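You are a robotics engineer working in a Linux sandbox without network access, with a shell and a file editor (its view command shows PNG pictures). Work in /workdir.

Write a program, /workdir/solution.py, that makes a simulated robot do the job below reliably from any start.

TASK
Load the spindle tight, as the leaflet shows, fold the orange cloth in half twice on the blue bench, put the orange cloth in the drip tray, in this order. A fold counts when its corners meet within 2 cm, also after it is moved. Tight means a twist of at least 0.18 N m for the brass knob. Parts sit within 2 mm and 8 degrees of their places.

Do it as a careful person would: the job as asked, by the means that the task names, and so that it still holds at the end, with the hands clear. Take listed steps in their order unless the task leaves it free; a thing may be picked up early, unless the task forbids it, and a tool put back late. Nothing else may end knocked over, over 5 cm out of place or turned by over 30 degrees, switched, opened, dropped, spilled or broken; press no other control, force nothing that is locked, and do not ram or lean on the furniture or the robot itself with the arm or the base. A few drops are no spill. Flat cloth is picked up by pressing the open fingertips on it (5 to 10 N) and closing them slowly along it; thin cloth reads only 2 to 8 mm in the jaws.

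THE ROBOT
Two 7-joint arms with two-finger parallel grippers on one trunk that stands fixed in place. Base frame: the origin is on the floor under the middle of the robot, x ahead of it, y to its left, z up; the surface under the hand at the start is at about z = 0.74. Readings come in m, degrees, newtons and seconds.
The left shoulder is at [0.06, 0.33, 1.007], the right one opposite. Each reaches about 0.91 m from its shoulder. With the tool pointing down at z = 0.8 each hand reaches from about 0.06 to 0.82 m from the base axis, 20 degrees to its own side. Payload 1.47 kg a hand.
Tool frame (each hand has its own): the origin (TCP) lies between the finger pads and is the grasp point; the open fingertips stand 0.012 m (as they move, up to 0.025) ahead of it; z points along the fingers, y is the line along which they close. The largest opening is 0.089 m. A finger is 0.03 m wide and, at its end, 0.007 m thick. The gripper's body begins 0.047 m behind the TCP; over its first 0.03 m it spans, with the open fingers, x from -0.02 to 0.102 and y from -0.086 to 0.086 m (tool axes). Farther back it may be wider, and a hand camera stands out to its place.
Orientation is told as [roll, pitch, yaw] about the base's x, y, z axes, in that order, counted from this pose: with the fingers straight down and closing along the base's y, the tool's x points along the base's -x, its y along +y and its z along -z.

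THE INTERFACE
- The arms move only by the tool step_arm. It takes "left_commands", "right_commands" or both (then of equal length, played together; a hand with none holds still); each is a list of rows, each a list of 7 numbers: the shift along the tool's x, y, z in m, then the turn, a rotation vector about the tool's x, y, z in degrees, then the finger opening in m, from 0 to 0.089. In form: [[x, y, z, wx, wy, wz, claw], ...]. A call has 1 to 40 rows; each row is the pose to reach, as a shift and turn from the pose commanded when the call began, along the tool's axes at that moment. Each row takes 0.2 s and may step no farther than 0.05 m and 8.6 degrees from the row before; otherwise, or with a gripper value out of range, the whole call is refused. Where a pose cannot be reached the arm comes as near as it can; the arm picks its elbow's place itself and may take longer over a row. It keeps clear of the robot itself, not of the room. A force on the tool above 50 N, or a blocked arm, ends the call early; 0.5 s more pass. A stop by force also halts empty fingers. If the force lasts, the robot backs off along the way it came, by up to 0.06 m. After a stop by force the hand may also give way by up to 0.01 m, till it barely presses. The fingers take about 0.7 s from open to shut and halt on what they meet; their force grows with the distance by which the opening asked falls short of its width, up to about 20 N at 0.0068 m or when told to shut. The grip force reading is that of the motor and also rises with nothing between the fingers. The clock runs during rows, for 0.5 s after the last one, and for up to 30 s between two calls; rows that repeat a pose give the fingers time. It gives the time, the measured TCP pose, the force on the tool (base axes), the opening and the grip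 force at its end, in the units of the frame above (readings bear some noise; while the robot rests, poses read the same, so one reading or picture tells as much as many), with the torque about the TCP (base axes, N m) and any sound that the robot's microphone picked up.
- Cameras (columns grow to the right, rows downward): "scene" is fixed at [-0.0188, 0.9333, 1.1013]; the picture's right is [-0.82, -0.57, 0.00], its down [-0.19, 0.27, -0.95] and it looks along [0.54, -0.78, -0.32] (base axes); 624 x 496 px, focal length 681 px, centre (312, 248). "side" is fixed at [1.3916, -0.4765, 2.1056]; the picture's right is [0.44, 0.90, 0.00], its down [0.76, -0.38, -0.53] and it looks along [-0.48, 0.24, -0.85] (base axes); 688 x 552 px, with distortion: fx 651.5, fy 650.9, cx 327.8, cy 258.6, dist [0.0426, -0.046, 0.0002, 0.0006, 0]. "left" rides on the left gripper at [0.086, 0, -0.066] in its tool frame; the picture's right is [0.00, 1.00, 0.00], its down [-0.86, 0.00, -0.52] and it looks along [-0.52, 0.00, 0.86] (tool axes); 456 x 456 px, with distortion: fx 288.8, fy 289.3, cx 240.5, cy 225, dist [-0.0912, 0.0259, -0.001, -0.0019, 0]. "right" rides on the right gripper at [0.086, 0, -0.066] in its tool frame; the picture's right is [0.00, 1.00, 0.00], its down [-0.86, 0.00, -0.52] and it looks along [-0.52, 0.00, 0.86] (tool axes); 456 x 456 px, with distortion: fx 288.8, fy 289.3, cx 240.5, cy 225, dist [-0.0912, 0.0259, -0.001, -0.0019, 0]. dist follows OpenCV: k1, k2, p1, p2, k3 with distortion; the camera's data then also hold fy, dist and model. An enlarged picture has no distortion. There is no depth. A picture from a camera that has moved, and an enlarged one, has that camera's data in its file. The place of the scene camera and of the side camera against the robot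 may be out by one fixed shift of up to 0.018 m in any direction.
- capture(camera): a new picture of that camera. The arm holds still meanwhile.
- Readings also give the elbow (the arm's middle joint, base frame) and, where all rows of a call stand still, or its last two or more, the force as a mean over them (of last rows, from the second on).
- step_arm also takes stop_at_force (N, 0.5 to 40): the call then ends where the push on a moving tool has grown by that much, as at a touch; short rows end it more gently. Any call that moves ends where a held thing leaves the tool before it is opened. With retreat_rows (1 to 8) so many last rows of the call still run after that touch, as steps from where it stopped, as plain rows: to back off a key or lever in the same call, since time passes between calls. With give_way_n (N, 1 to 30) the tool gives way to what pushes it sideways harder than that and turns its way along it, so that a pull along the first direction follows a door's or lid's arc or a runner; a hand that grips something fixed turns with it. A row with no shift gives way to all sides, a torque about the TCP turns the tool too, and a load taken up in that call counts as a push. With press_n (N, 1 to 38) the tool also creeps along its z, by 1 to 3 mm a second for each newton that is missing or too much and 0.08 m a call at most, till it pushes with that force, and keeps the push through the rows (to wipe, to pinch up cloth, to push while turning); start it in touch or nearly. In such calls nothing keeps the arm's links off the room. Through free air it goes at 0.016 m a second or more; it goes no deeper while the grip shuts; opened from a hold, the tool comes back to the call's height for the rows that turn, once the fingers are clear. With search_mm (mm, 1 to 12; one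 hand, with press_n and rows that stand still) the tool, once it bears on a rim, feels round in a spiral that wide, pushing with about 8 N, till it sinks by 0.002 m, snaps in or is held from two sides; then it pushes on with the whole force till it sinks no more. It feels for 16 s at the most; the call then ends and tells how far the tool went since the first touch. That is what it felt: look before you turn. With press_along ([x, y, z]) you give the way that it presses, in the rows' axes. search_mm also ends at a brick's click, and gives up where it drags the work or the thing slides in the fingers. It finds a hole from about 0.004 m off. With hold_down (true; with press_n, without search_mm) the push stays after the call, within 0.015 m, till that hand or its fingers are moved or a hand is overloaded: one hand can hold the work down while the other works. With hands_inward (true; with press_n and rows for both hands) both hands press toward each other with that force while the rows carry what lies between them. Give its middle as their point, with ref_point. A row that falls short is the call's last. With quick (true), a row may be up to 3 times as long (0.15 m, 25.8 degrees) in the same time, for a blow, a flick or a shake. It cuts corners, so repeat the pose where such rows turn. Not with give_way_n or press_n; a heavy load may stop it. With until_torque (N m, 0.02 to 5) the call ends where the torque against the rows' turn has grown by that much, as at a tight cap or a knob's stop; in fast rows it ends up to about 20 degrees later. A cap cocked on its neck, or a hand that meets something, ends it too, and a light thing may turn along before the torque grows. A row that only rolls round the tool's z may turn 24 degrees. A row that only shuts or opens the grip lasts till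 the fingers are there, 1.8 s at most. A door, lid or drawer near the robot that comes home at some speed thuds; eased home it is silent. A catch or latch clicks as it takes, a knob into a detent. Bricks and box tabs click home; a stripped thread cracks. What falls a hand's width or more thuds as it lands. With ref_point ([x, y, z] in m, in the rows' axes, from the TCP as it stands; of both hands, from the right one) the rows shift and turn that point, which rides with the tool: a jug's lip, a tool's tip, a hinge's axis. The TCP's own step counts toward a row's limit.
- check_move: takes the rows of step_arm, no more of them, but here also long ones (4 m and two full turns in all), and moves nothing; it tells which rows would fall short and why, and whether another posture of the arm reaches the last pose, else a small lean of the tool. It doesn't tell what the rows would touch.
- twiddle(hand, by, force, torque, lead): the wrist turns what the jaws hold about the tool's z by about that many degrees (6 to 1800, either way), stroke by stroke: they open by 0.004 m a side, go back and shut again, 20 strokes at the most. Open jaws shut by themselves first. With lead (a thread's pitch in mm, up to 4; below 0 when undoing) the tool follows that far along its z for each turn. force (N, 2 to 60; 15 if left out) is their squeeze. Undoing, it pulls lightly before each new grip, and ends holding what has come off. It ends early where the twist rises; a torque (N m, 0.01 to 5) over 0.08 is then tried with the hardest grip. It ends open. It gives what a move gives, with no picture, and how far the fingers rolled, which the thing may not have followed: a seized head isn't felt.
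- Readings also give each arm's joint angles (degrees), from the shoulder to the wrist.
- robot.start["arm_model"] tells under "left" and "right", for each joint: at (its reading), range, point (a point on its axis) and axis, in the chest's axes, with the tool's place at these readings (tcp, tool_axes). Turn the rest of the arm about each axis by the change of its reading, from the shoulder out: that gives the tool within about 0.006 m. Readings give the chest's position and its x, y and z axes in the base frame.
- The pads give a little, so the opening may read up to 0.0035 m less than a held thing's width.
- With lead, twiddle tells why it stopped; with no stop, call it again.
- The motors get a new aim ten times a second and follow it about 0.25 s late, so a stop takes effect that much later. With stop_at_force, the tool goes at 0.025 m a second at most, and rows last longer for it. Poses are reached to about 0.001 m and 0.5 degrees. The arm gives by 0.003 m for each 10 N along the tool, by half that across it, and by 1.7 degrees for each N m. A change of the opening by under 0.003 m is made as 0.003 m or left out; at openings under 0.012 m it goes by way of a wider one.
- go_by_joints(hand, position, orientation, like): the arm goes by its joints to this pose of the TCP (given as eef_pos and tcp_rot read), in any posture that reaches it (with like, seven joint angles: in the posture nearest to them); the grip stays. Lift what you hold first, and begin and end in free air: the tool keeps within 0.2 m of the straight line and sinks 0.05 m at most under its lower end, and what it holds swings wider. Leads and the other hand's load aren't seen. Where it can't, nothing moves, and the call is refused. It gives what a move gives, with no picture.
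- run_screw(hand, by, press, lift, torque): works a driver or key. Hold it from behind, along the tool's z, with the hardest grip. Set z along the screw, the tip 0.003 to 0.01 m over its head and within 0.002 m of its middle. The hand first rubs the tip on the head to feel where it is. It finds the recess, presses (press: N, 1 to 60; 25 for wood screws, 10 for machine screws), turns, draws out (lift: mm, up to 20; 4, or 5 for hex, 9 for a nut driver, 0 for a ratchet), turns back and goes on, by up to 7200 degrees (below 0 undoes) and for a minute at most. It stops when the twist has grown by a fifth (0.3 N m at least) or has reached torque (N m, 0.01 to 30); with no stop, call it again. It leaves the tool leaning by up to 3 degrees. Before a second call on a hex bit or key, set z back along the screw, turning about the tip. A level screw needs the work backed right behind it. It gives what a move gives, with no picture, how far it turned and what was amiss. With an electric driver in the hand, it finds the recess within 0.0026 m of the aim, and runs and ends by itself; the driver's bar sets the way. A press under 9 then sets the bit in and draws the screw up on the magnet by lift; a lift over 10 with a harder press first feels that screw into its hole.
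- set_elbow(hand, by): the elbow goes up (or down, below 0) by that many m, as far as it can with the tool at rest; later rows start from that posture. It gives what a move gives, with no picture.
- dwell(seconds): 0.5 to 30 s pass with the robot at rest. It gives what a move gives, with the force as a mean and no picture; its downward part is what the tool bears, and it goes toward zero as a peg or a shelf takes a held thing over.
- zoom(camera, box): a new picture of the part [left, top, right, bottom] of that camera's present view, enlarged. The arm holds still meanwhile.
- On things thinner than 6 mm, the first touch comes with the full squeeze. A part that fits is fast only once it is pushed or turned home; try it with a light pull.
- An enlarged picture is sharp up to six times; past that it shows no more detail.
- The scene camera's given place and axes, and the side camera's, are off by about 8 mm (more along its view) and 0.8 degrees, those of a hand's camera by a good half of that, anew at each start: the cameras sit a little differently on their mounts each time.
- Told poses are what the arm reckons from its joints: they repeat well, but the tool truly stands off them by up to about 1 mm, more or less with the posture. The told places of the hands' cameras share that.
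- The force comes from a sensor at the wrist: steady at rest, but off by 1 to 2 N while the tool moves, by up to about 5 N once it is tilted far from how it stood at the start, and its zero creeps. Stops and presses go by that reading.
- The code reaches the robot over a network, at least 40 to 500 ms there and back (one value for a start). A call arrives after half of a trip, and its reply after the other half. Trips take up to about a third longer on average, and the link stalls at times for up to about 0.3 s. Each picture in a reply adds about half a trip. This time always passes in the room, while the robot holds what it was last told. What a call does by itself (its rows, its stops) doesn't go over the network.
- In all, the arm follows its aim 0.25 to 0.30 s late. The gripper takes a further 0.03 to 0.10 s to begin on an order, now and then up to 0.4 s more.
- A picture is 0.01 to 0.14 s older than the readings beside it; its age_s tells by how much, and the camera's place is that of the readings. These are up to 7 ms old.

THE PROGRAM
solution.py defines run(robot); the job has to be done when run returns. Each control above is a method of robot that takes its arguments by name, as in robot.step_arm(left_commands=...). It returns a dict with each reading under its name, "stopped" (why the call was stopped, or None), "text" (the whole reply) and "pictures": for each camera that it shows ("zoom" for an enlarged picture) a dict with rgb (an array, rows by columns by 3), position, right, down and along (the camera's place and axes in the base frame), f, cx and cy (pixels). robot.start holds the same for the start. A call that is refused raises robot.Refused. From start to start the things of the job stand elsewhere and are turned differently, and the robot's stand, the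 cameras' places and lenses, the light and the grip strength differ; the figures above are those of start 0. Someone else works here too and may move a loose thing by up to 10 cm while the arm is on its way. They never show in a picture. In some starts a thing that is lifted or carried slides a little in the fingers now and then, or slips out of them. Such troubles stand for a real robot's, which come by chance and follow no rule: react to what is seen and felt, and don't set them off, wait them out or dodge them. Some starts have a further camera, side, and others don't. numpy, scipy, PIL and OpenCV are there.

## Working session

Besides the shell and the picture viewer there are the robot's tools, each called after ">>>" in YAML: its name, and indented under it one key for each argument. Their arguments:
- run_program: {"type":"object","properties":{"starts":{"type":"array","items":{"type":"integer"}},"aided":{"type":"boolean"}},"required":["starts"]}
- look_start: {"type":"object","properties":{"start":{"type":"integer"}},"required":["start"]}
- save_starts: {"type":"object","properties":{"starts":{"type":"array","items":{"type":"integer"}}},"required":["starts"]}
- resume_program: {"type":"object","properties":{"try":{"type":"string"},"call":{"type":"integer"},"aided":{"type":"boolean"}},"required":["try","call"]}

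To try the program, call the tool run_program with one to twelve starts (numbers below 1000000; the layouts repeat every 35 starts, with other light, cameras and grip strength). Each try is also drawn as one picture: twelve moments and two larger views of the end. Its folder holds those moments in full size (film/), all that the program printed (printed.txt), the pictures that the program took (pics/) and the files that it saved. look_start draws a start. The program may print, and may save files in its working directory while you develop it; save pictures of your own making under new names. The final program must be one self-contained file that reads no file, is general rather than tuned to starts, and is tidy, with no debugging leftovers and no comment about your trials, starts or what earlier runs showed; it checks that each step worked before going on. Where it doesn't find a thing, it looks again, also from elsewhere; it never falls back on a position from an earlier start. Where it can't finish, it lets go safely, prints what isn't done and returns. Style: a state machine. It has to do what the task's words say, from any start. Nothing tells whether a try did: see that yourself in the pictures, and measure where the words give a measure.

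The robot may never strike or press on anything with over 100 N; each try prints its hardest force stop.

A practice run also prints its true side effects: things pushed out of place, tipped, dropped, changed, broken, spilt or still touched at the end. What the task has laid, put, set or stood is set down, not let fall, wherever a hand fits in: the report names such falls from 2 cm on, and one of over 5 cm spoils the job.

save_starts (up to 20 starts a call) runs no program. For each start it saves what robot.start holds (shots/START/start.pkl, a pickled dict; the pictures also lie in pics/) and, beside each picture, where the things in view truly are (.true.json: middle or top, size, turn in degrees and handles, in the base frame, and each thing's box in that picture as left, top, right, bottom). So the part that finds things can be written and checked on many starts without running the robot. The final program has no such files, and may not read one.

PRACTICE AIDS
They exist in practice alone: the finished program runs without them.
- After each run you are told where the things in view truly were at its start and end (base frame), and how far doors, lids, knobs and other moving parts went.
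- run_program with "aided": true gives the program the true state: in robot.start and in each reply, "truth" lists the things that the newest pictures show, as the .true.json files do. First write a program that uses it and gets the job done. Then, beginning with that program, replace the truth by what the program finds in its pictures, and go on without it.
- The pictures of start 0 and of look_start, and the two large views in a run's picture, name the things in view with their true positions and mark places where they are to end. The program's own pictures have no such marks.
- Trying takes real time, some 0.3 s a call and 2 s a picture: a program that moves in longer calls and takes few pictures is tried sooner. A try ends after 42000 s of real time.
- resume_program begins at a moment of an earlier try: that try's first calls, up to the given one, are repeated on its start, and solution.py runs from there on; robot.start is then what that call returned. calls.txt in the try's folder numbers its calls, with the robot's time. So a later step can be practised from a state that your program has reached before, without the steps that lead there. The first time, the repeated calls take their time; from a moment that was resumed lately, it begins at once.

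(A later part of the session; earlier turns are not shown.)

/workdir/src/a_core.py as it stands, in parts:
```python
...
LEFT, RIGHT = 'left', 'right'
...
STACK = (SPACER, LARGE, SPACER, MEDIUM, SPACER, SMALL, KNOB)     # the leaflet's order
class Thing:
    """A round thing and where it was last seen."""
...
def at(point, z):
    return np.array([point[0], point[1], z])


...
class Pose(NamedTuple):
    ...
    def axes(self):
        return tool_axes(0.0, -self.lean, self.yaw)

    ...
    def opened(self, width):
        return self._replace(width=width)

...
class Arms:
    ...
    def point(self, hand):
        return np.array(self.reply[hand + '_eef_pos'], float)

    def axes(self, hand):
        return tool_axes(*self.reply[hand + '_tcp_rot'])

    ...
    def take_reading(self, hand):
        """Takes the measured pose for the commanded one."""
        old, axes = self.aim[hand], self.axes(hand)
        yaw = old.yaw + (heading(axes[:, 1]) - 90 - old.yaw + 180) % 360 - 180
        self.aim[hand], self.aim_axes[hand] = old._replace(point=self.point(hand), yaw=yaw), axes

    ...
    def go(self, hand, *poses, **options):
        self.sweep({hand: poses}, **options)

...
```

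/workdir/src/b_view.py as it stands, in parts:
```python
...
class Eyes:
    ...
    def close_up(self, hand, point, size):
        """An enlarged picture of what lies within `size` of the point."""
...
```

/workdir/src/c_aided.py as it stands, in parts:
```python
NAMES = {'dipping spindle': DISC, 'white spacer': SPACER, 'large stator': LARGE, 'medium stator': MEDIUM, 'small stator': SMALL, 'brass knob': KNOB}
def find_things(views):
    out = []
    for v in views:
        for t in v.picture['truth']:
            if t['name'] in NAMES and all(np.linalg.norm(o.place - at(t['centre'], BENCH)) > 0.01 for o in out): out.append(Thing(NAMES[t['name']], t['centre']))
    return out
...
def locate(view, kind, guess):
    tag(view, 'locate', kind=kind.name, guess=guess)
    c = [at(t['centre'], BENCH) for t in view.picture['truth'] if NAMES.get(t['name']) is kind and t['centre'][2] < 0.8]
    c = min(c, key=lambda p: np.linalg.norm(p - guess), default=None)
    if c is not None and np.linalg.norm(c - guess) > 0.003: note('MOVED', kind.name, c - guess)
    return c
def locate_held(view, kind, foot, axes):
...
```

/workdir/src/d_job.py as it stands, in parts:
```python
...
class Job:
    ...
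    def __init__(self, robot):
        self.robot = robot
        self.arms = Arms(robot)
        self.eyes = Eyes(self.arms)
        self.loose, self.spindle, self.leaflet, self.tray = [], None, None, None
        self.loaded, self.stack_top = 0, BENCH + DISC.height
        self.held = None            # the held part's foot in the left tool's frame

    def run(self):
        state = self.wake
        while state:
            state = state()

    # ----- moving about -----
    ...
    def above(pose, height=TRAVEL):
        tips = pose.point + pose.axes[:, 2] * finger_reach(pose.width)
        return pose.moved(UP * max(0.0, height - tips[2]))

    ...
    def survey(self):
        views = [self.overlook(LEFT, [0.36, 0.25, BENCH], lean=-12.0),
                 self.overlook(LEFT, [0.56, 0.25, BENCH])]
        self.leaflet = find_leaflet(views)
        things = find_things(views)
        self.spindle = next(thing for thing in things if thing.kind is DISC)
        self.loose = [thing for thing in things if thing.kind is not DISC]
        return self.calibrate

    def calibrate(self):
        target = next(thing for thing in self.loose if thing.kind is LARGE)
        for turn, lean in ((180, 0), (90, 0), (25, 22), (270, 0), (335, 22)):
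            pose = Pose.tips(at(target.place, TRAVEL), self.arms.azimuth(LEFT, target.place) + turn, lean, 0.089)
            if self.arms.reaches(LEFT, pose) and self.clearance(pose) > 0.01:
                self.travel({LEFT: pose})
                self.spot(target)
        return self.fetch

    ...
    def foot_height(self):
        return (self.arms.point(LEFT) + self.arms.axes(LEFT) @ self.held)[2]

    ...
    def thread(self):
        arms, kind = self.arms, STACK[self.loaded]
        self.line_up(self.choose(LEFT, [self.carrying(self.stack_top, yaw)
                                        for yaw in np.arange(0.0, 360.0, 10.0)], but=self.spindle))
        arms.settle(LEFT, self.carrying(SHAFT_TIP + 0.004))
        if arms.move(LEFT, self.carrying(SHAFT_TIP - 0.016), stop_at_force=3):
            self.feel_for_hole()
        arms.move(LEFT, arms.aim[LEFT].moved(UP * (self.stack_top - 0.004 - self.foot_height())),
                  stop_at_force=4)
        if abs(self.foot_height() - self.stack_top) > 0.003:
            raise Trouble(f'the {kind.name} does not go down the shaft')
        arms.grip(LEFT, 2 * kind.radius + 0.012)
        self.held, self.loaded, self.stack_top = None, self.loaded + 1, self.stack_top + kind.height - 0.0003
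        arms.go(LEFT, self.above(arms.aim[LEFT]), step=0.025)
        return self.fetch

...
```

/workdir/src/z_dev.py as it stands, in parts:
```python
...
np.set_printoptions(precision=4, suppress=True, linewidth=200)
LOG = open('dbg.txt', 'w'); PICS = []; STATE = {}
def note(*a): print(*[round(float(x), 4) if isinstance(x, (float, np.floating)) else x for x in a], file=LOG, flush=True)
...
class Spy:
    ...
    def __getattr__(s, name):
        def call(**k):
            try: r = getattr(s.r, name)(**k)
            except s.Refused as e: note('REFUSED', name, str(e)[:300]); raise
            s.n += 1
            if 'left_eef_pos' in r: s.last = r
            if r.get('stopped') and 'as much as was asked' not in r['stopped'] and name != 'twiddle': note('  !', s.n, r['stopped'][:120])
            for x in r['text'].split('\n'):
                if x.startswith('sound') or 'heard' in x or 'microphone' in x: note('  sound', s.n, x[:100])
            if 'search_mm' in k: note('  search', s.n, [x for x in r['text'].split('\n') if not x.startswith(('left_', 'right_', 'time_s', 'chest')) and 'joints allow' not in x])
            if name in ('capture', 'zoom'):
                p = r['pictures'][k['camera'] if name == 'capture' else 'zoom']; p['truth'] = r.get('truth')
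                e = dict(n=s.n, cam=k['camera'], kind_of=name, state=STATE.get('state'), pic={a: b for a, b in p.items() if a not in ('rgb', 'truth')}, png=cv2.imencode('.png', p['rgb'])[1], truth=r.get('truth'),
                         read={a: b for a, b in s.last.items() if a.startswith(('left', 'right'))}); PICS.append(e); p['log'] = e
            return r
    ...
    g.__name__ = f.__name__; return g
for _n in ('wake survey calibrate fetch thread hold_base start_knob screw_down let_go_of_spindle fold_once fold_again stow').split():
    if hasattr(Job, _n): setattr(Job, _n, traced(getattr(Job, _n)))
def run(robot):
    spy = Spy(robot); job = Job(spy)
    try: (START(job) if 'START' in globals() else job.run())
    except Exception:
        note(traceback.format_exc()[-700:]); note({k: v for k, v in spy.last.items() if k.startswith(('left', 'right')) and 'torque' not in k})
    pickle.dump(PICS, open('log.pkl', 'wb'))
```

```bash
cd /workdir; ./dbgs 2 260
```

```text
## 030_start0
[0] wake 0.0
[2] survey 6.6
[6] calibrate 10.4
[17] fetch 30.2
MOVED spacer [-0.076 -0.02   0.   ]
[27] thread 43.5
held spacer [ 0.4 -1.1  0.1] 0
  search 34 []
[37] fetch 66.7
[46] thread 76.9
held large stator [ 0.3 -0.1 -0.3] 0
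[54] fetch 90.3
[64] thread 102.3
held spacer [0.2 0.1 0.6] 0
[73] fetch 113.5
[81] thread 123.8
held medium stator [ 0.1 -0.  -0.3] 0
Traceback (most recent call last):
  File "solution.py", line 791, in run
    try: (START(job) if 'START' in globals() else job.run())
                                                  ~~~~~~~^^
  File "solution.py", line 412, in run
    state = state()
  File "solution.py", line 785, in g
    STATE['state'] = f.__name__; note(f'[{self.robot.n}]', f.__name__, self.arms.reply['time_s']); return f(self)
                                                                                                          ~^^^^^^
  File "solution.py", line 582, in thread
    raise Trouble(f'the {kind.name} does not go down the shaft')
<run_path>.Trouble: the medium stator does not go down the shaft

{'left_eef_pos': [0.5592, 0.1298, 0.8271], 'left_tcp_rot': [-0.1, 0.2, -40.2], 'left_wrist_force': [0.0, 0.1, 0.3], 'left_gripper_width': 0.0396, 'left_grip_force': 19.5, 'left_joint angles': [8.7, 23.6, 14.3, 110.9, -7.8, 46.6, 167.0], 'left_elbow': [0.22, 0.
## 030_start3
[0] wake 0.0
[2] survey 6.7
[6] calibrate 10.6
[17] fetch 30.1
[27] thread 40.7
held spacer [ 0.5 -0.4 -1. ] 0
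[36] fetch 54.1
[45] thread 64.4
held large stator [ 1.2 -0.3 -0.3] 0
[54] fetch 76.8
[64] thread 90.1
held spacer [ 0.4  0.2 -0.7] 0
[73] fetch 102.1
  ! 83 row 5 (left hand): the held thing left the tool; the commanded pose is now the measured one
self.arms.reply['time_s']); return f(self)
                                                                                                          ~^^^^^^
  File "solution.py", line 545, in fetch
    arms.go(LEFT, self.above(arms.aim[LEFT], TRAVEL + 0.01), step=0.025)
    ~~~~~~~^^^^^^^^^^^^^^^^^^^^^^^^^^^^^^^^^^^^^^^^^^^^^^^^^^^^^^^^^^^^^
  File "solution.py", line 255, in go
    self.sweep({hand: poses}, **options)
    ~~~~~~~~~~^^^^^^^^^^^^^^^^^^^^^^^^^^
  File "solution.py", line 247, in sweep
    raise (Slipped if 'left the tool' in stopped else Trouble)(stopped)
<run_path>.Slipped: row 5 (left hand): the held thing left the tool; the commanded pose is now the measured one

{'left_eef_pos': [0.4086, 0.2515, 0.869], 'left_tcp_rot': [-0.2, -0.4, -50.1], 'left_wrist_force': [0.3, 0.1, 0.1], 'left_gripper_width': 0.032, 'left_grip_force': 0.0, 'left_joint angles': [14.0, -13.2, -1.5, 148.5, 0.1, 44.5, 142.4], 'left_elbow': [0.0451, 0
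```

```bash
cd /workdir && cat > show.py <<'E'
import sys,pickle,cv2,numpy as np,glob
def load(d): return pickle.load(open(d+'/log.pkl','rb'))
def img(e): return cv2.imdecode(e['png'],1)[...,::-1].copy()
def mont(ims,cols,S,name='v.png'):
    ims=[cv2.resize(i,(S,int(S*i.shape[0]/i.shape[1])),interpolation=cv2.INTER_AREA) for i in ims]; H=max(i.shape[0] for i in ims)
    ims=[np.vstack([i,np.zeros((H-i.shape[0],S,3),np.uint8)]) for i in ims]
    while len(ims)%cols: ims.append(ims[0]*0)
    cv2.imwrite(name,np.vstack([np.hstack(ims[i:i+cols]) for i in range(0,len(ims),cols)]))
if __name__=='__main__':
    ims=[]
    for d in sorted(glob.glob('runs/'+sys.argv[1])):
        L=load(d)
        for e in eval(sys.argv[2]):
            i=img(e); cv2.putText(i,f"{d.split('start')[1]}:{e['n']}",(4,26),0,0.9,(0,255,255),2); ims.append(i)
    mont(ims,int(sys.argv[3]),int(sys.argv[4]))
E
python3 show.py '030_*' 'L[:2]' 4 400 && cp v.png v1.png && python3 show.py '030_start0' 'L[2:]' 7 200
```

```text
(no output)
```

View /workdir/v1.png

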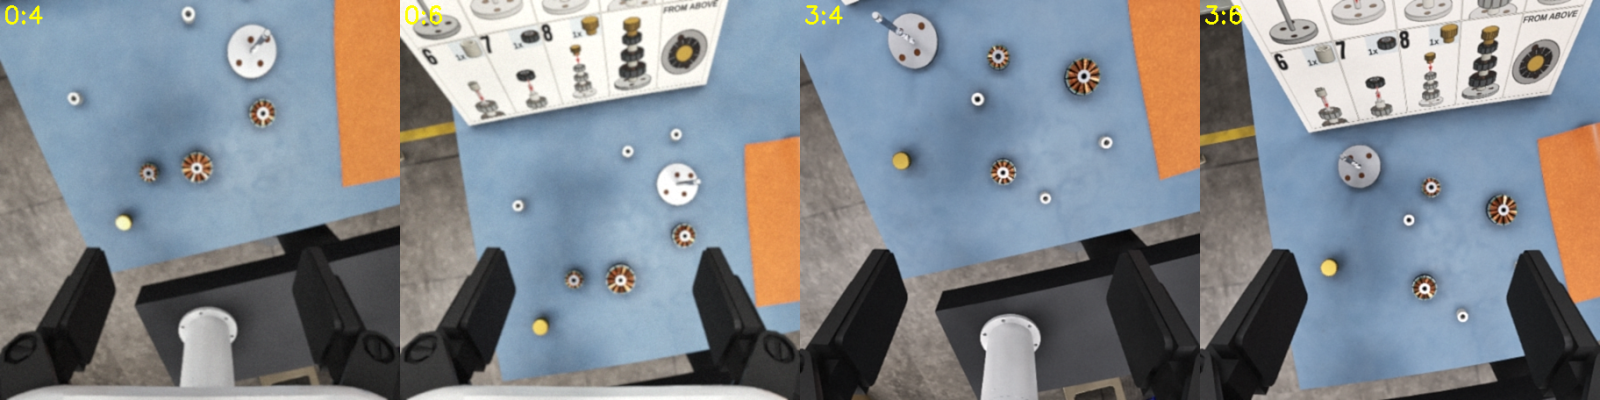

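View /workdir/v.png

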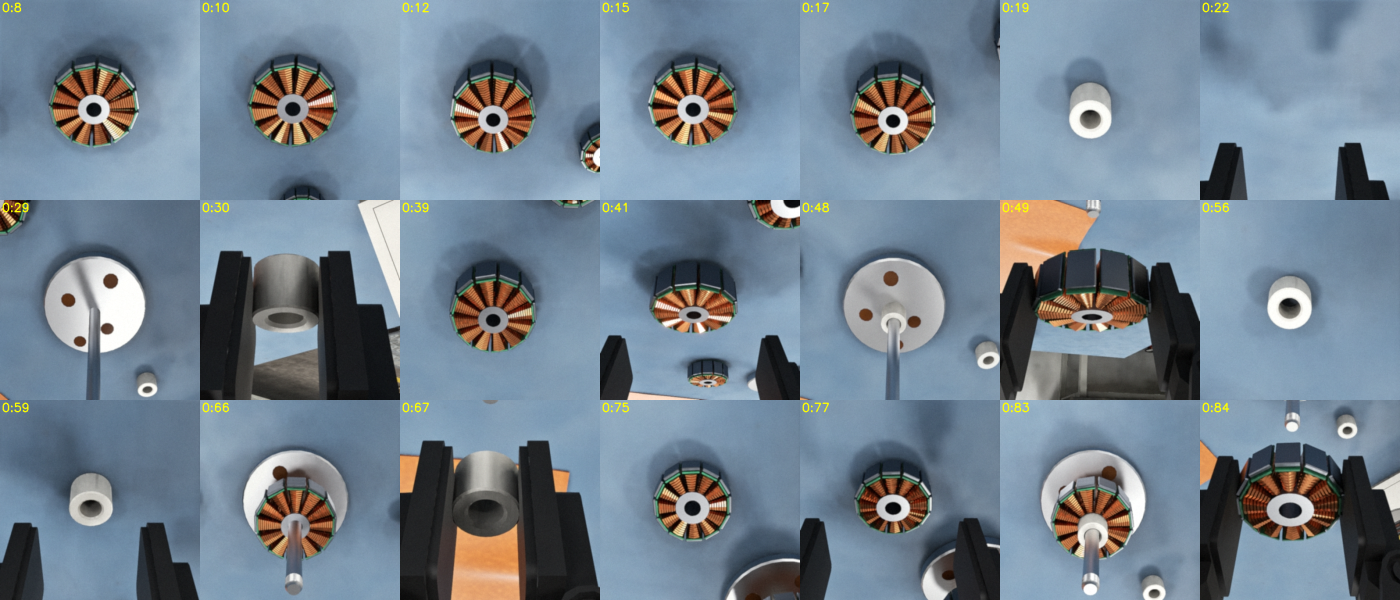

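```bash
cd /workdir && python3 - <<'E'
import re
s=open('src/d_job.py').read()
s=s.replace('''        state = self.wake
        while state:
            state = state()
''','''        state, failures = self.wake, 0
        while state:
            try:
                state = state()
            except Trouble as trouble:
                note('TROUBLE', trouble)
                failures += 1
                if failures > 4 or self.loaded == len(STACK) or state in (self.start_knob, self.screw_down):
                    raise
                state = self.clear_hands

    def clear_hands(self):
        arms = self.arms
        arms.take_reading(LEFT)
        if self.held is not None and arms.reply['left_grip_force'] > 8:
            raise RuntimeError('still held')
        self.held = None
        arms.go(LEFT, self.above(arms.aim[LEFT].opened(0.06)))
        return self.survey
''')
s=s.replace("        return self.calibrate\n","        return self.fetch if self.calibrated else self.calibrate\n")
s=s.replace("    def calibrate(self):\n","    def calibrate(self):\n        self.calibrated = True\n")
s=s.replace("        self.held = None            #","        self.calibrated = False\n        self.held = None            #")
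s=s.replace('''        if abs(self.foot_height() - self.stack_top) > 0.003:''','''        note('seat', self.foot_height() - self.stack_top)
        if abs(self.foot_height() - self.stack_top) > 0.002:
            self.eyes.close_up(LEFT, at(self.spindle.place, self.stack_top), 0.04)
            note('  truth', [(t['name'], t['centre'], t['tilt']) for t in PICS[-1]['truth'] if t['name'] in NAMES and t['centre'][2] > self.stack_top], arms.point(LEFT) + arms.axes(LEFT) @ self.held)
        if abs(self.foot_height() - self.stack_top) > 0.009:''')
open('src/d_job.py','w').write(s)
s=open('src/c_aided.py').read()
s=s.replace("if t['name'] in NAMES and all(","if t['name'] in NAMES and (t['name'] == 'dipping spindle' or t['centre'][2] < 0.7535) and all(")
s=s.replace("out.append(Thing(NAMES[t['name']], t['centre']))","out.append(Thing(NAMES[t['name']], t['centre'])); t['tilt'] and note('TILTED', t)")
s=s.replace("    if c is not None and np.linalg.norm(c - guess) > 0.003: note('MOVED', kind.name, c - guess)\n    return c","    if c is not None and np.linalg.norm(c - guess) > 0.004: note('MOVED', kind.name, c - guess)\n    return c if c is not None and np.linalg.norm(c - guess) < 0.012 else None")
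open('src/c_aided.py','w').write(s)
s=open('src/z_dev.py').read()
s=s.replace("            if 'left_eef_pos' in r: s.last = r\n","""            if 'left_eef_pos' in r:
                s.last = r
                for h in ('left', 'right'):
                    if h + '_commands' in k or k.get('hand') == h: print(s.n, r['time_s'], name, h[0], len(k.get(h + '_commands', [])), {a: b for a, b in k.items() if a in ('press_n', 'stop_at_force', 'search_mm')} or '', r[h + '_eef_pos'], r[h + '_tcp_rot'], r[h + '_wrist_force'], r[h + '_gripper_width'], r[h + '_grip_force'], [round(x) for x in r[h + '_joint angles']], (r['stopped'] or '')[:40], file=TRACE, flush=True)
""")
s=s.replace("PICS = []","TRACE = open('trace.txt', 'w'); PICS = []").replace("'wake survey","'wake clear_hands survey")
s=s.replace("traceback.format_exc()[-700:]","'\\n'.join(x for x in traceback.format_exc().split('\\n') if x.strip(' ~^'))[-330:]").replace("; note({k: v for k, v in spy.last.items() if k.startswith(('left', 'right')) and 'torque' not in k})","")
open('src/z_dev.py','w').write(s)
E
cat > lg <<'E'
#!/usr/bin/env python3
"""lg RUN [grep-out regex]: compact debug logs"""
import sys,glob,re
for d in sorted(glob.glob(f'/workdir/runs/{sys.argv[1]}_start*'),key=lambda d:int(d.split('start')[1])):
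    print('##',d.split('start')[1]); st=''
    for l in open(d+'/dbg.txt'):
        l=l.rstrip()
        if l.startswith('['): st=l.split(' ')[0]+l.split(' ')[1][:6]; continue
        if len(sys.argv)>2 and re.search(sys.argv[2],l): continue
        print(st,l[:200]); st=''
E
chmod +x lg; ./bld a_core b_view c_aided d_job z_dev
```

```text
(no output)
```

>>> run_program:
  starts: [0,1,3,5,14,25]
  aided: true

```text
start 0: the program ran to its end; ended at 518 s after 225 calls; force stops 0; side effects: none; picture: runs/031_start0/film.png
truly, at the start (base frame, m): dipping spindle middle [0.558, 0.13, 0.795], turned -176.0 degrees; white spacer middle [0.641, 0.12, 0.747], turned -160.0 degrees; large stator middle [0.415, 0.253, 0.75], turned 59.0 degrees; white spacer middle [0.626, 0.206, 0.747], turned 55.0 degrees; medium stator middle [0.47, 0.134, 0.748], turned 82.0 degrees; white spacer middle [0.566, 0.404, 0.747], turned -103.0 degrees; small stator middle [0.426, 0.331, 0.747], turned -12.0 degrees; brass knob middle [0.355, 0.401, 0.751], turned -77.0 degrees; orange cloth middle [0.455, -0.135, 0.741], its own corners [[0.314, 0.017, 0.741], [0.299, -0.271, 0.741], [0.596, -0.287, 0.741], [0.608, -0.003, 0.741]], 100% lying open; blue bench top [0.6, -0.1, 0.74], turned -90.0 degrees; drip tray top [0.495, -0.453, 0.744], turned -82.0 degrees; leaflet middle [0.816, 0.261, 0.873], turned -89.0 degrees; drip tray middle [0.495, -0.453, 0.75], turned -82.0 degrees
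truly, at the end (base frame, m): dipping spindle middle [0.56, 0.132, 0.795], turned -176.0 degrees; white spacer middle [0.56, 0.131, 0.82], turned -161.0 degrees; large stator middle [0.56, 0.131, 0.772], turned 58.0 degrees; white spacer middle [0.56, 0.131, 0.789], turned 54.0 degrees; medium stator middle [0.56, 0.132, 0.804], turned 82.0 degrees; white spacer middle [0.56, 0.131, 0.755], turned -103.0 degrees; small stator middle [0.56, 0.132, 0.834], turned -12.0 degrees; brass knob middle [0.56, 0.132, 0.853], turned -23.0 degrees; orange cloth middle [0.5, -0.461, 0.747], its own corners [[0.555, -0.375, 0.748], [0.554, -0.377, 0.747], [0.556, -0.383, 0.745], [0.554, -0.387, 0.75]], 26% lying open; blue bench top [0.6, -0.1, 0.74], turned -90.0 degrees; drip tray top [0.495, -0.453, 0.744], turned -82.0 degrees; drip tray middle [0.495, -0.453, 0.75], turned -82.0 degrees

start 1: the program ran to its end; ended at 391 s after 164 calls; force stops 0; side effects: none; picture: runs/031_start1/film.png
truly, at the start (base frame, m): dipping spindle middle [0.522, 0.353, 0.795], turned 2.0 degrees; white spacer middle [0.336, 0.17, 0.747], turned -94.0 degrees; large stator middle [0.546, 0.117, 0.75], turned 91.0 degrees; white spacer middle [0.568, 0.232, 0.747], turned -135.0 degrees; medium stator middle [0.338, 0.302, 0.748], turned 107.0 degrees; white spacer middle [0.568, 0.186, 0.747], turned 140.0 degrees; small stator middle [0.482, 0.198, 0.747], turned -11.0 degrees; brass knob middle [0.38, 0.07, 0.751], turned -130.0 degrees; orange cloth middle [0.428, -0.146, 0.741], its own corners [[0.296, 0.014, 0.741], [0.265, -0.273, 0.741], [0.561, -0.305, 0.741], [0.588, -0.023, 0.741]], 100% lying open; blue bench top [0.55, -0.1, 0.74], turned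 -90.0 degrees; drip tray top [0.444, -0.431, 0.744], turned -88.0 degrees; drip tray middle [0.444, -0.431, 0.75], turned -88.0 degrees
truly, at the end (base frame, m): dipping spindle middle [0.506, 0.325, 0.795], turned -8.0 degrees; white spacer middle [0.507, 0.325, 0.755], turned -104.0 degrees; large stator middle [0.506, 0.325, 0.772], turned 79.0 degrees; white spacer middle [0.506, 0.325, 0.82], turned -146.0 degrees; medium stator middle [0.506, 0.324, 0.804], turned 97.0 degrees; white spacer middle [0.506, 0.325, 0.789], turned 128.0 degrees; small stator middle [0.507, 0.324, 0.834], turned -23.0 degrees; brass knob middle [0.506, 0.325, 0.853], turned 168.0 degrees; orange cloth middle [0.428, -0.146, 0.741], its own corners [[0.296, 0.014, 0.741], [0.265, -0.273, 0.741], [0.561, -0.305, 0.741], [0.588, -0.023, 0.741]], 100% lying open; blue bench top [0.55, -0.1, 0.74], turned -90.0 degrees; drip tray top [0.444, -0.431, 0.744], turned -88.0 degrees; leaflet middle [0.757, 0.189, 0.873], turned -96.0 degrees

start 3: the program ran to its end; ended at 194 s after 128 calls; force stops 0; side effects: dip spacer is still touched; picture: runs/031_start3/film.png
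truly, at the start (base frame, m): dipping spindle middle [0.623, 0.326, 0.795], turned 17.0 degrees; white spacer middle [0.523, 0.258, 0.747], turned 48.0 degrees; large stator middle [0.515, 0.104, 0.75], turned -142.0 degrees; white spacer middle [0.349, 0.195, 0.747], turned 46.0 degrees; medium stator middle [0.409, 0.251, 0.748], turned 1.0 degrees; white spacer middle [0.414, 0.085, 0.747], turned 76.0 degrees; small stator middle [0.57, 0.214, 0.747], turned 6.0 degrees; brass knob middle [0.467, 0.399, 0.751], turned 154.0 degrees; orange cloth middle [0.488, -0.132, 0.741], its own corners [[0.328, 0.0, 0.741], [0.351, -0.287, 0.741], [0.648, -0.264, 0.741], [0.622, 0.018, 0.741]], 100% lying open; blue bench top [0.6, -0.1, 0.74], turned -90.0 degrees; drip tray top [0.526, -0.445, 0.744], turned -99.0 degrees; leaflet middle [0.791, 0.192, 0.873], turned -90.0 degrees; drip tray middle [0.526, -0.445, 0.75], turned -99.0 degrees
truly, at the end (base frame, m): dipping spindle middle [0.61, 0.32, 0.795], turned 15.0 degrees; white spacer middle [0.624, 0.328, 0.854], turned 21.0 degrees; large stator middle [0.61, 0.321, 0.772], turned -119.0 degrees; white spacer middle [0.61, 0.321, 0.789], turned 44.0 degrees; medium stator middle [0.61, 0.32, 0.804], turned -1.0 degrees; white spacer middle [0.61, 0.32, 0.755], turned 33.0 degrees; small stator middle [0.57, 0.214, 0.747], turned 7.0 degrees; brass knob middle [0.467, 0.399, 0.751], turned 154.0 degrees; orange cloth middle [0.488, -0.132, 0.741], its own corners [[0.328, 0.0, 0.741], [0.351, -0.287, 0.741], [0.648, -0.264, 0.741], [0.622, 0.018, 0.741]], 100% lying open; blue bench top [0.6, -0.1, 0.74], turned -90.0 degrees; drip tray top [0.526, -0.445, 0.744], turned -99.0 degrees; leaflet middle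 [0.792, 0.192, 0.873], turned -90.0 degrees; drip tray middle [0.526, -0.445, 0.75], turned -99.0 degrees

start 5: the program ran to its end; ended at 390 s after 175 calls; force stops 0; side effects: none; picture: runs/031_start5/film.png
truly, at the start (base frame, m): dipping spindle middle [0.577, 0.259, 0.795], turned 7.0 degrees; white spacer middle [0.473, 0.278, 0.747], turned 150.0 degrees; large stator middle [0.429, 0.468, 0.75], turned 31.0 degrees; white spacer middle [0.363, 0.306, 0.747], turned -1.0 degrees; medium stator middle [0.432, 0.383, 0.748], turned 133.0 degrees; white spacer middle [0.358, 0.399, 0.747], turned -119.0 degrees; small stator middle [0.407, 0.241, 0.747], turned -174.0 degrees; brass knob middle [0.492, 0.223, 0.751], turned 26.0 degrees; orange cloth middle [0.503, 0.008, 0.741], its own corners [[0.334, 0.128, 0.741], [0.379, -0.157, 0.741], [0.673, -0.111, 0.741], [0.625, 0.168, 0.741]], 100% lying open; blue bench top [0.6, 0.05, 0.74], turned -90.0 degrees; drip tray top [0.492, -0.326, 0.744], turned -83.0 degrees; drip tray middle [0.492, -0.326, 0.75], turned -83.0 degrees; leaflet middle [0.758, 0.318, 0.873], turned -94.0 degrees
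truly, at the end (base frame, m): dipping spindle middle [0.55, 0.223, 0.795], turned 8.0 degrees; white spacer middle [0.55, 0.223, 0.82], turned 150.0 degrees; large stator middle [0.55, 0.223, 0.772], turned 31.0 degrees; white spacer middle [0.549, 0.223, 0.789], turned -1.0 degrees; medium stator middle [0.55, 0.223, 0.804], turned 133.0 degrees; white spacer middle [0.55, 0.224, 0.755], turned -138.0 degrees; small stator middle [0.549, 0.223, 0.834], turned -174.0 degrees; brass knob middle [0.55, 0.223, 0.853], turned 23.0 degrees; orange cloth middle [0.503, 0.008, 0.741], its own corners [[0.334, 0.128, 0.741], [0.379, -0.157, 0.741], [0.673, -0.111, 0.741], [0.625, 0.168, 0.741]], 100% lying open; blue bench top [0.6, 0.05, 0.74], turned -90.0 degrees; drip tray top [0.492, -0.326, 0.744], turned -83.0 degrees; leaflet middle [0.758, 0.318, 0.873], turned -94.0 degrees

start 14: the program ran to its end; ended at 154 s after 89 calls; force stops 0; side effects: dip medium is still touched; picture: runs/031_start14/film.png
truly, at the start (base frame, m): dipping spindle middle [0.687, 0.16, 0.795], turned 4.0 degrees; white spacer middle [0.594, 0.436, 0.747], turned 8.0 degrees; large stator middle [0.479, 0.262, 0.75], turned 66.0 degrees; white spacer middle [0.413, 0.431, 0.747], turned 104.0 degrees; medium stator middle [0.531, 0.488, 0.748], turned -76.0 degrees; white spacer middle [0.414, 0.18, 0.747], turned -118.0 degrees; small stator middle [0.515, 0.144, 0.747], turned -37.0 degrees; brass knob middle [0.6, 0.197, 0.751], turned 2.0 degrees; orange cloth middle [0.545, -0.091, 0.741], its own corners [[0.395, 0.052, 0.741], [0.398, -0.237, 0.741], [0.695, -0.234, 0.741], [0.69, 0.05, 0.741]], 100% lying open; blue bench top [0.65, -0.05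, 0.74], turned -90.0 degrees; drip tray top [0.53, -0.412, 0.744], turned -91.0 degrees; drip tray middle [0.53, -0.412, 0.75], turned -91.0 degrees
truly, at the end (base frame, m): dipping spindle middle [0.684, 0.16, 0.795], turned 3.0 degrees; white spacer middle [0.684, 0.16, 0.789], turned 4.0 degrees; large stator middle [0.685, 0.16, 0.772], turned 63.0 degrees; white spacer middle [0.685, 0.159, 0.755], turned 102.0 degrees; medium stator middle [0.684, 0.16, 0.839], turned -76.0 degrees; white spacer middle [0.414, 0.18, 0.747], turned -118.0 degrees; small stator middle [0.515, 0.144, 0.747], turned -37.0 degrees; brass knob middle [0.6, 0.197, 0.751], turned 2.0 degrees; orange cloth middle [0.545, -0.091, 0.741], its own corners [[0.395, 0.052, 0.741], [0.398, -0.237, 0.741], [0.695, -0.234, 0.741], [0.69, 0.05, 0.741]], 100% lying open; blue bench top [0.65, -0.05, 0.74], turned -90.0 degrees; drip tray top [0.53, -0.412, 0.744], turned -91.0 degrees; leaflet middle [0.872, 0.177, 0.873], turned -93.0 degrees; drip tray middle [0.53, -0.412, 0.75], turned -91.0 degrees

start 25: the program ran to its end; ended at 404 s after 169 calls; force stops 0; side effects: none; picture: runs/031_start25/film.png
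truly, at the start (base frame, m): dipping spindle middle [0.316, 0.334, 0.795], turned 141.0 degrees; white spacer middle [0.283, 0.144, 0.747], turned -84.0 degrees; large stator middle [0.577, 0.213, 0.75], turned 83.0 degrees; white spacer middle [0.454, 0.249, 0.747], turned -151.0 degrees; medium stator middle [0.541, 0.134, 0.748], turned 93.0 degrees; white spacer middle [0.341, 0.084, 0.747], turned 148.0 degrees; small stator middle [0.521, 0.395, 0.747], turned 19.0 degrees; brass knob middle [0.258, 0.248, 0.751], turned -110.0 degrees; orange cloth middle [0.416, -0.115, 0.741], its own corners [[0.303, 0.059, 0.741], [0.239, -0.222, 0.741], [0.529, -0.289, 0.741], [0.589, -0.012, 0.741]], 100% lying open; blue bench top [0.55, -0.1, 0.74], turned -90.0 degrees; drip tray top [0.498, -0.488, 0.744], turned -116.0 degrees; leaflet middle [0.753, 0.234, 0.873], turned -91.0 degrees
truly, at the end (base frame, m): dipping spindle middle [0.322, 0.325, 0.795], turned 135.0 degrees; white spacer middle [0.322, 0.325, 0.789], turned -93.0 degrees; large stator middle [0.323, 0.325, 0.772], turned 78.0 degrees; white spacer middle [0.322, 0.325, 0.82], turned -163.0 degrees; medium stator middle [0.322, 0.325, 0.804], turned 80.0 degrees; white spacer middle [0.322, 0.325, 0.755], turned 142.0 degrees; small stator middle [0.322, 0.325, 0.834], turned 7.0 degrees; brass knob middle [0.322, 0.325, 0.853], turned 172.0 degrees; orange cloth middle [0.416, -0.115, 0.741], its own corners [[0.303, 0.059, 0.741], [0.239, -0.222, 0.741], [0.529, -0.289, 0.741], [0.589, -0.012, 0.741]], 100% lying open; blue bench top [0.55, -0.1, 0.74], turned -90.0 degrees; drip tray top [0.498, -0.488, 0.744], turned -116.0 degrees; drip tray middle [0.498, -0.488, 0.75], turned -116.0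 degrees
```

```bash
cd /workdir; ./lg 031 '^seat -?0.00[01]|^seat -?0.0$'
```

```text
## 0
[26]thread held spacer [ 0.3 -0.2 -0.9] 0
[44]thread held large stator [-0.4 -0.1  0. ] 0
   search 51 []
[64]thread held spacer [-1.3 -0.6  0.2] 0
[73]fetch MOVED medium stator [0.02  0.053 0.   ]
 TROUBLE the medium stator is not where it was
[93]thread held medium stator [ 0.6 -0.3  0.5] 0
[112]thread held spacer [0.8 0.2 1. ] 0
[129]thread held small stator [-0.3 -0.7 -0.1] 0
[154]start_ held knob [ 0.1 -0.5  0.2] 0
 knob touch 0.8486
 knob turned 0.848
 knob turned 0.8475
 pull -2.6 0.8475
[166]screw_ twiddle 1080 0.1 0.8454 5, -0.0002, 1.0069]|chest axes: [[1.0, 0.0, 0.0005], [0.0, 1.0, 0.0002], [-0.0005, -0.0002, 1.0]]|fingers rolled: 950.0|strokes: 6 [-19.3, 25.5, 46.5, 107.1, -22.0, 57.2, -175.
 twiddle 1080 0.1 0.8443 0, 0.0002], [-0.0004, -0.0002, 1.0]]|fingers rolled: 669.0|strokes: 6|stopped: the twist at the wrist rose to the torque asked for [-0.9, 20.4, 25.2, 107.6, -11.0, 54.9, -76.6]
 twiddle 120 0.21 0.8443 .0, 0.0001], [-0.0004, -0.0001, 1.0]]|fingers rolled: 10.0|strokes: 2|stopped: the twist at the wrist rose to the torque asked for [-3.2, 20.5, 27.7, 108.0, -12.2, 54.6, -92.9]
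 twiddle 120 0.3 0.8442 1.0, 0.0001], [-0.0004, -0.0001, 1.0]]|fingers rolled: 1.0|strokes: 2|stopped: the twist at the wrist rose to the torque asked for [-4.2, 20.4, 28.8, 108.5, -12.4, 54.1, -99.8]
[170]let_go   ! 172 stopped in row 5 (right hand): the held thing left the tool; the commanded pose is now the measured one
[176]fold_o cloth 1.0 [288. 297. 415.]
 cloth 1.0 [288. 297. 415.]
 pinch [0.0024, 0.0041]
[191]fold_a cloth 0.52 [  7. 298. 299.]
 cloth 0.52 [  7. 298. 299.]
 pinch [0.0053, 0.0053]
[206]stow cloth 0.27 [ 9.  9. 14.]
 cloth 0.27 [ 9.  9. 14.]
 pinch [0.0055]
 cloth 0.26 [ 4. 10. 12.]
## 1
[26]thread held spacer [ 0.5  0.8 -0.7] 0
[45]thread held large stator [ 0.4  1.1 -1.1] 0
[64]thread held spacer [-0.2  0.2  1. ] 0
[83]thread held medium stator [-0.7  0.1 -0.5] 0
[101]thread held spacer [-0.  -0.1  0.4] 0
[119]thread held small stator [ 0.1 -0.4  0. ] 0
[145]start_ MOVED spindle [0.003 0.004 0.   ]
 held knob [-0.3 -0.   0.2] 0
 knob touch 0.8484
 knob turned 0.8477
 knob turned 0.8472
 pull -0.8 0.8472
[157]screw_ twiddle 1080 0.1 0.8452 4, -0.0001, 1.0069]|chest axes: [[1.0, 0.0, 0.0003], [0.0, 1.0, 0.0002], [-0.0003, -0.0002, 1.0]]|fingers rolled: 910.0|strokes: 6 [-8.5, 5.9, 4.9, 125.0, 0.2, 49.6, -150.5]
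 twiddle 1080 0.1 0.8445 0, 0.0002], [-0.0003, -0.0002, 1.0]]|fingers rolled: 669.0|strokes: 6|stopped: the twist at the wrist rose to the torque asked for [-5.7, 6.0, 2.3, 125.0, 0.1, 49.6, -87.4]
 twiddle 120 0.21 0.845 .0, 0.0002], [-0.0003, -0.0002, 1.0]]|fingers rolled: 10.0|strokes: 2|stopped: the twist at the wrist rose to the torque asked for [-6.3, 5.9, 3.0, 125.1, -0.2, 49.5, -99.6]
 twiddle 120 0.3 0.8454 1.0, 0.0002], [-0.0003, -0.0002, 1.0]]|fingers rolled: 1.0|strokes: 2|stopped: the twist at the wrist rose to the torque asked for [-6.7, 5.6, 3.4, 125.4, -0.6, 49.1, -108.2]
[161]let_go TROUBLE the right arm fell short
 le "solution.py", line 673, in let_go_of_spindle
     arms.go(RIGHT, hold.moved(UP * 0.012 + back * 0.07), step=0.015)
   File "solution.py", line 255, in go
     self.sweep({hand: poses}, **options)
   File "solution.py", line 252, in sweep
     raise Trouble(f'the {hand} arm fell short')
 <run_path>.Trouble: the right arm fell short
## 3
[27]thread held spacer [ 0.6  0.  -0.1] 0
[46]thread held large stator [ 1.4 -0.1 -1.3] 0
   search 53 []
[65]thread held spacer [ 0.8  0.3 -1. ] 0
[84]thread held medium stator [ 0.2 -0.2 -1. ] 0
[93]fetch   ! 103 stopped in row 7 (left hand): the held thing left the tool; the commanded pose is now the measured one
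   sound 103 heard: thud
 TROUBLE stopped in row 7 (left hand): the held thing left the tool; the commanded pose is now the measured one
[104]survey TILTED {'name': 'white spacer', 'centre': [0.687, 0.042, 0.748], 'size': [0.016, 0.016, 0.014], 'yaw': -5.0, 'tilt': 90, 'foot_top_z': [0.737, 0.76]}
[119]thread held spacer [-0.7 -0.  -0.5] 90
   search 126 ['the left tool went since the first touch: [-0.0012, 0.0029, -0.0027]']
 seat 0.0326
   truth [('white spacer', [0.624, 0.327, 0.853], 90)] [0.6234 0.3278 0.8444]
 TROUBLE the spacer does not go down the shaft
[128]clear_  job.run())
   File "solution.py", line 414, in run
     state = state()
   File "solution.py", line 810, in g
     STATE['state'] = f.__name__; note(f'[{self.robot.n}]', f.__name__, self.arms.reply['time_s']); return f(self)
   File "solution.py", line 426, in clear_hands
     raise RuntimeError('still held')
 RuntimeError: still held
## 5
[27]thread held spacer [-0.  -0.5  0.1] 0
[45]thread held large stator [ 0.1  0.3 -0.2] 0
[64]thread held spacer [ 0.6 -0.  -0.1] 0
   search 71 ['the left tool went since the first touch: [-0.0006, 0.0001, -0.0005]']
[84]thread held medium stator [-0.  -0.6  1. ] 0
[103]thread held spacer [-0.   0.  -0.7] 0
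[121]thread held small stator [-0.  -0.4 -0.5] 0
[130]fetch MOVED knob [-0.031  0.067  0.   ]
 TROUBLE the knob is not where it was
[156]start_ MOVED spindle [0.005 0.003 0.   ]
 held knob [0.7 0.1 0.1] 1
 knob touch 0.8481
 knob turned 0.8476
 knob turned 0.8471
 pull -1.6 0.8471
[168]screw_ twiddle 1080 0.1 0.8443 05, -0.0001, 1.007]|chest axes: [[1.0, 0.0, 0.0004], [0.0, 1.0, 0.0002], [-0.0004, -0.0002, 1.0]]|fingers rolled: 950.0|strokes: 6 [-37.2, 23.8, 49.4, 110.4, -21.7, 55.4, -175.
 twiddle 1080 0.1 0.844 0, 0.0002], [-0.0004, -0.0002, 1.0]]|fingers rolled: 646.0|strokes: 6|stopped: the twist at the wrist rose to the torque asked for [-14.1, 17.4, 23.2, 111.3, -8.3, 52.7, -71.8]
 twiddle 120 0.21 0.8435 1.0, 0.0002], [-0.0004, -0.0002, 1.0]]|fingers rolled: 1.0|strokes: 2|stopped: the twist at the wrist rose to the torque asked for [-15.3, 17.6, 24.5, 111.4, -9.0, 52.6, -82.9]
 twiddle 120 0.3 0.8443 1.0, 0.0002], [-0.0004, -0.0002, 1.0]]|fingers rolled: 1.0|strokes: 2|stopped: the twist at the wrist rose to the torque asked for [-16.2, 17.7, 25.5, 111.3, -9.3, 52.8, -91.3]
[172]let_go TROUBLE the right arm fell short
 le "solution.py", line 673, in let_go_of_spindle
     arms.go(RIGHT, hold.moved(UP * 0.012 + back * 0.07), step=0.015)
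   File "solution.py", line 255, in go
     self.sweep({hand: poses}, **options)
   File "solution.py", line 252, in sweep
     raise Trouble(f'the {hand} arm fell short')
 <run_path>.Trouble: the right arm fell short
## 14
[25]thread held spacer [ 0.8 -2.4 -0.3] 0
   search 31 ['the left tool went since the first touch: [-0.001, 0.0005, -0.0794]']
[43]thread held large stator [-0.3 -2.2 -0.7] 0
[61]thread held spacer [-0.9 -2.8  0.1] 0
   search 68 ['the left tool went since the first touch: [-0.0004, 0.0002, -0.0008]']
[81]thread held medium stator [ 0.6 -1.1 -0.2] 0
 seat 0.0346
   truth [('medium stator', [0.684, 0.16, 0.838], 3)] [0.6858 0.16   0.8297]
 TROUBLE the medium stator does not go down the shaft
[89]clear_  job.run())
   File "solution.py", line 414, in run
     state = state()
   File "solution.py", line 810, in g
     STATE['state'] = f.__name__; note(f'[{self.robot.n}]', f.__name__, self.arms.reply['time_s']); return f(self)
   File "solution.py", line 426, in clear_hands
     raise RuntimeError('still held')
 RuntimeError: still held
## 25
[25]thread held spacer [-0.6  0.3  0. ] 0
[44]thread held large stator [-0.6  0.8  0.6] 0
   search 51 []
[63]thread held spacer [-0.3  0.4 -0.6] 0
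   search 70 ['the left tool went since the first touch: [-0.0008, 0.0003, -0.0662]']
[83]thread held medium stator [-1.   0.6 -0.7] 0
   search 90 ['the left tool went since the first touch: [0.0001, -0.0003, -0.0001]']
[103]thread held spacer [ 0.4  0.  -0.2] 0
[122]thread held small stator [-0.5  0.4 -0.2] 0
[147]start_ MOVED spindle [0.002 0.005 0.   ]
 held knob [0.  0.5 0.3] 1
 knob touch 0.848
 knob turned 0.8478
 knob turned 0.8472
 pull -5.2 0.8472
[159]screw_ twiddle 1080 0.1 0.8454 0, -0.0004, 1.0069]|chest axes: [[1.0, 0.0, 0.0002], [0.0, 1.0, 0.0002], [-0.0002, -0.0002, 1.0]]|fingers rolled: 970.0|strokes: 6 [49.1, -55.3, -50.1, 161.3, -43.0, 68.1, -175
 twiddle 1080 0.1 0.8433 0, 0.0002], [-0.0002, -0.0002, 1.0]]|fingers rolled: 643.0|strokes: 6|stopped: the twist at the wrist rose to the torque asked for [19.2, -40.1, -22.2, 164.5, -17.5, 54.0, -65.
 twiddle 120 0.21 0.8433 .0, 0.0002], [-0.0002, -0.0002, 1.0]]|fingers rolled: 10.0|strokes: 2|stopped: the twist at the wrist rose to the torque asked for [21.8, -40.4, -24.7, 164.1, -19.4, 54.8, -77.
 twiddle 120 0.3 0.8431 1.0, 0.0002], [-0.0002, -0.0002, 1.0]]|fingers rolled: 1.0|strokes: 2|stopped: the twist at the wrist rose to the torque asked for [24.1, -41.0, -26.9, 164.0, -21.3, 55.4, -87.6
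[163]let_go MOVED spindle [ 0.001 -0.013  0.   ]
 TROUBLE the spindle is not where it was
  f.__name__; note(f'[{self.robot.n}]', f.__name__, self.arms.reply['time_s']); return f(self)
   File "solution.py", line 676, in let_go_of_spindle
     self.spot(self.spindle)
   File "solution.py", line 524, in spot
     raise Trouble(f'the {thing.kind.name} is not where it was')
 <run_path>.Trouble: the spindle is not where it was
```

```bash
cd /workdir; grep '^\[' runs/031_start0/dbg.txt | tr '\n' ' '; echo; sed -n '/^84 /,$p' runs/031_start14/trace.txt | cut -c1-210; echo; sed -n '/^13[6-9] /,$p' runs/031_start1/trace.txt | grep ' r ' | cut -c1-220; sed -n '/^10[1-3] /p' runs/031_start3/trace.txt | cut -c1-200
```

```text
[0] wake 0.0 [2] survey 6.6 [6] calibrate 10.7 [17] fetch 30.2 [26] thread 42.3 [35] fetch 55.7 [44] thread 65.9 [54] fetch 88.1 [64] thread 100.2 [73] fetch 111.9 [78] clear_hands 116.7 [79] survey 118.3 [84] fetch 125.5 [93] thread 136.3 [102] fetch 146.6 [112] thread 157.5 [120] fetch 165.9 [129] thread 177.2 [138] fetch 186.9 [147] hold_base 198.0 [154] start_knob 213.9 [166] screw_down 234.3 [170] let_go_of_spindle 375.5 [176] fold_once 385.6 [191] fold_again 434.2 [206] stow 480.4 

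141 209.2 go_by_joints r 0  [0.4214, 0.2046, 0.9715] [0.0, 63.8, -124.1] [-1.2, 0.5, -1.4] 0.0888 0.1 [66, 20, -12, 129, -6, -33, 8] 
142 211.6 step_arm r 7  [0.4661, 0.2707, 0.7791] [0.0, 63.9, -124.1] [-0.8, 0.5, -1.2] 0.054 0.1 [63, 60, -10, 101, -3, -44, 11] 
143 215.1 step_arm r 2 {'stop_at_force': 4} [0.5061, 0.3283, 0.7789] [0.0, 63.8, -124.1] [-1.1, 0.6, -1.5] 0.054 0.1 [60, 68, -9, 80, -5, -32, 12] 
144 216.6 step_arm r 1 {'stop_at_force': 3} [0.5063, 0.3291, 0.7715] [-0.1, 63.9, -124.2] [-0.6, 0.8, -0.6] 0.054 0.0 [60, 70, -9, 78, -5, -32, 12] stopped in row 1 (right hand): the force
145 219.7 step_arm r 9 {'press_n': 20} [0.5081, 0.3334, 0.7712] [0.0, 66.6, -124.2] [-0.2, 0.2, 19.1] 0.0488 0.0 [60, 72, -9, 75, -3, -34, 11] 
163 389.4 step_arm r 5  [0.5084, 0.3328, 0.771] [0.3, 65.8, -123.7] [2.1, 3.7, 9.4] 0.0536 0.1 [60, 72, -8, 76, -4, -33, 11] 
164 391.2 step_arm r 5  [0.466, 0.2719, 0.7723] [0.0, 62.3, -124.4] [-0.6, 0.2, -1.0] 0.054 0.1 [62, 59, -9, 100, -3, -42, 10] 
101 142.9 step_arm l 1 {'stop_at_force': 6} [0.5229, 0.2585, 0.7688] [0.1, 0.0, -50.0] [0.1, 0.3, 0.1] 0.032 0.1 [14, 19, -5, 129, 3, 32, 137] 
102 143.9 step_arm l 1  [0.5234, 0.2586, 0.7691] [-0.1, -0.1, -50.1] [0.2, 0.1, 0.3] 0.0168 20.8 [14, 19, -5, 129, 3, 32, 136] 
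103 145.9 step_arm l 7  [0.5233, 0.2588, 0.9246] [-0.2, -0.1, -50.1] [0.1, 0.3, -0.1] 0.0084 0.0 [14, 2, -6, 121, 0, 56, 138] stopped in row 7 (left hand): the held t
```

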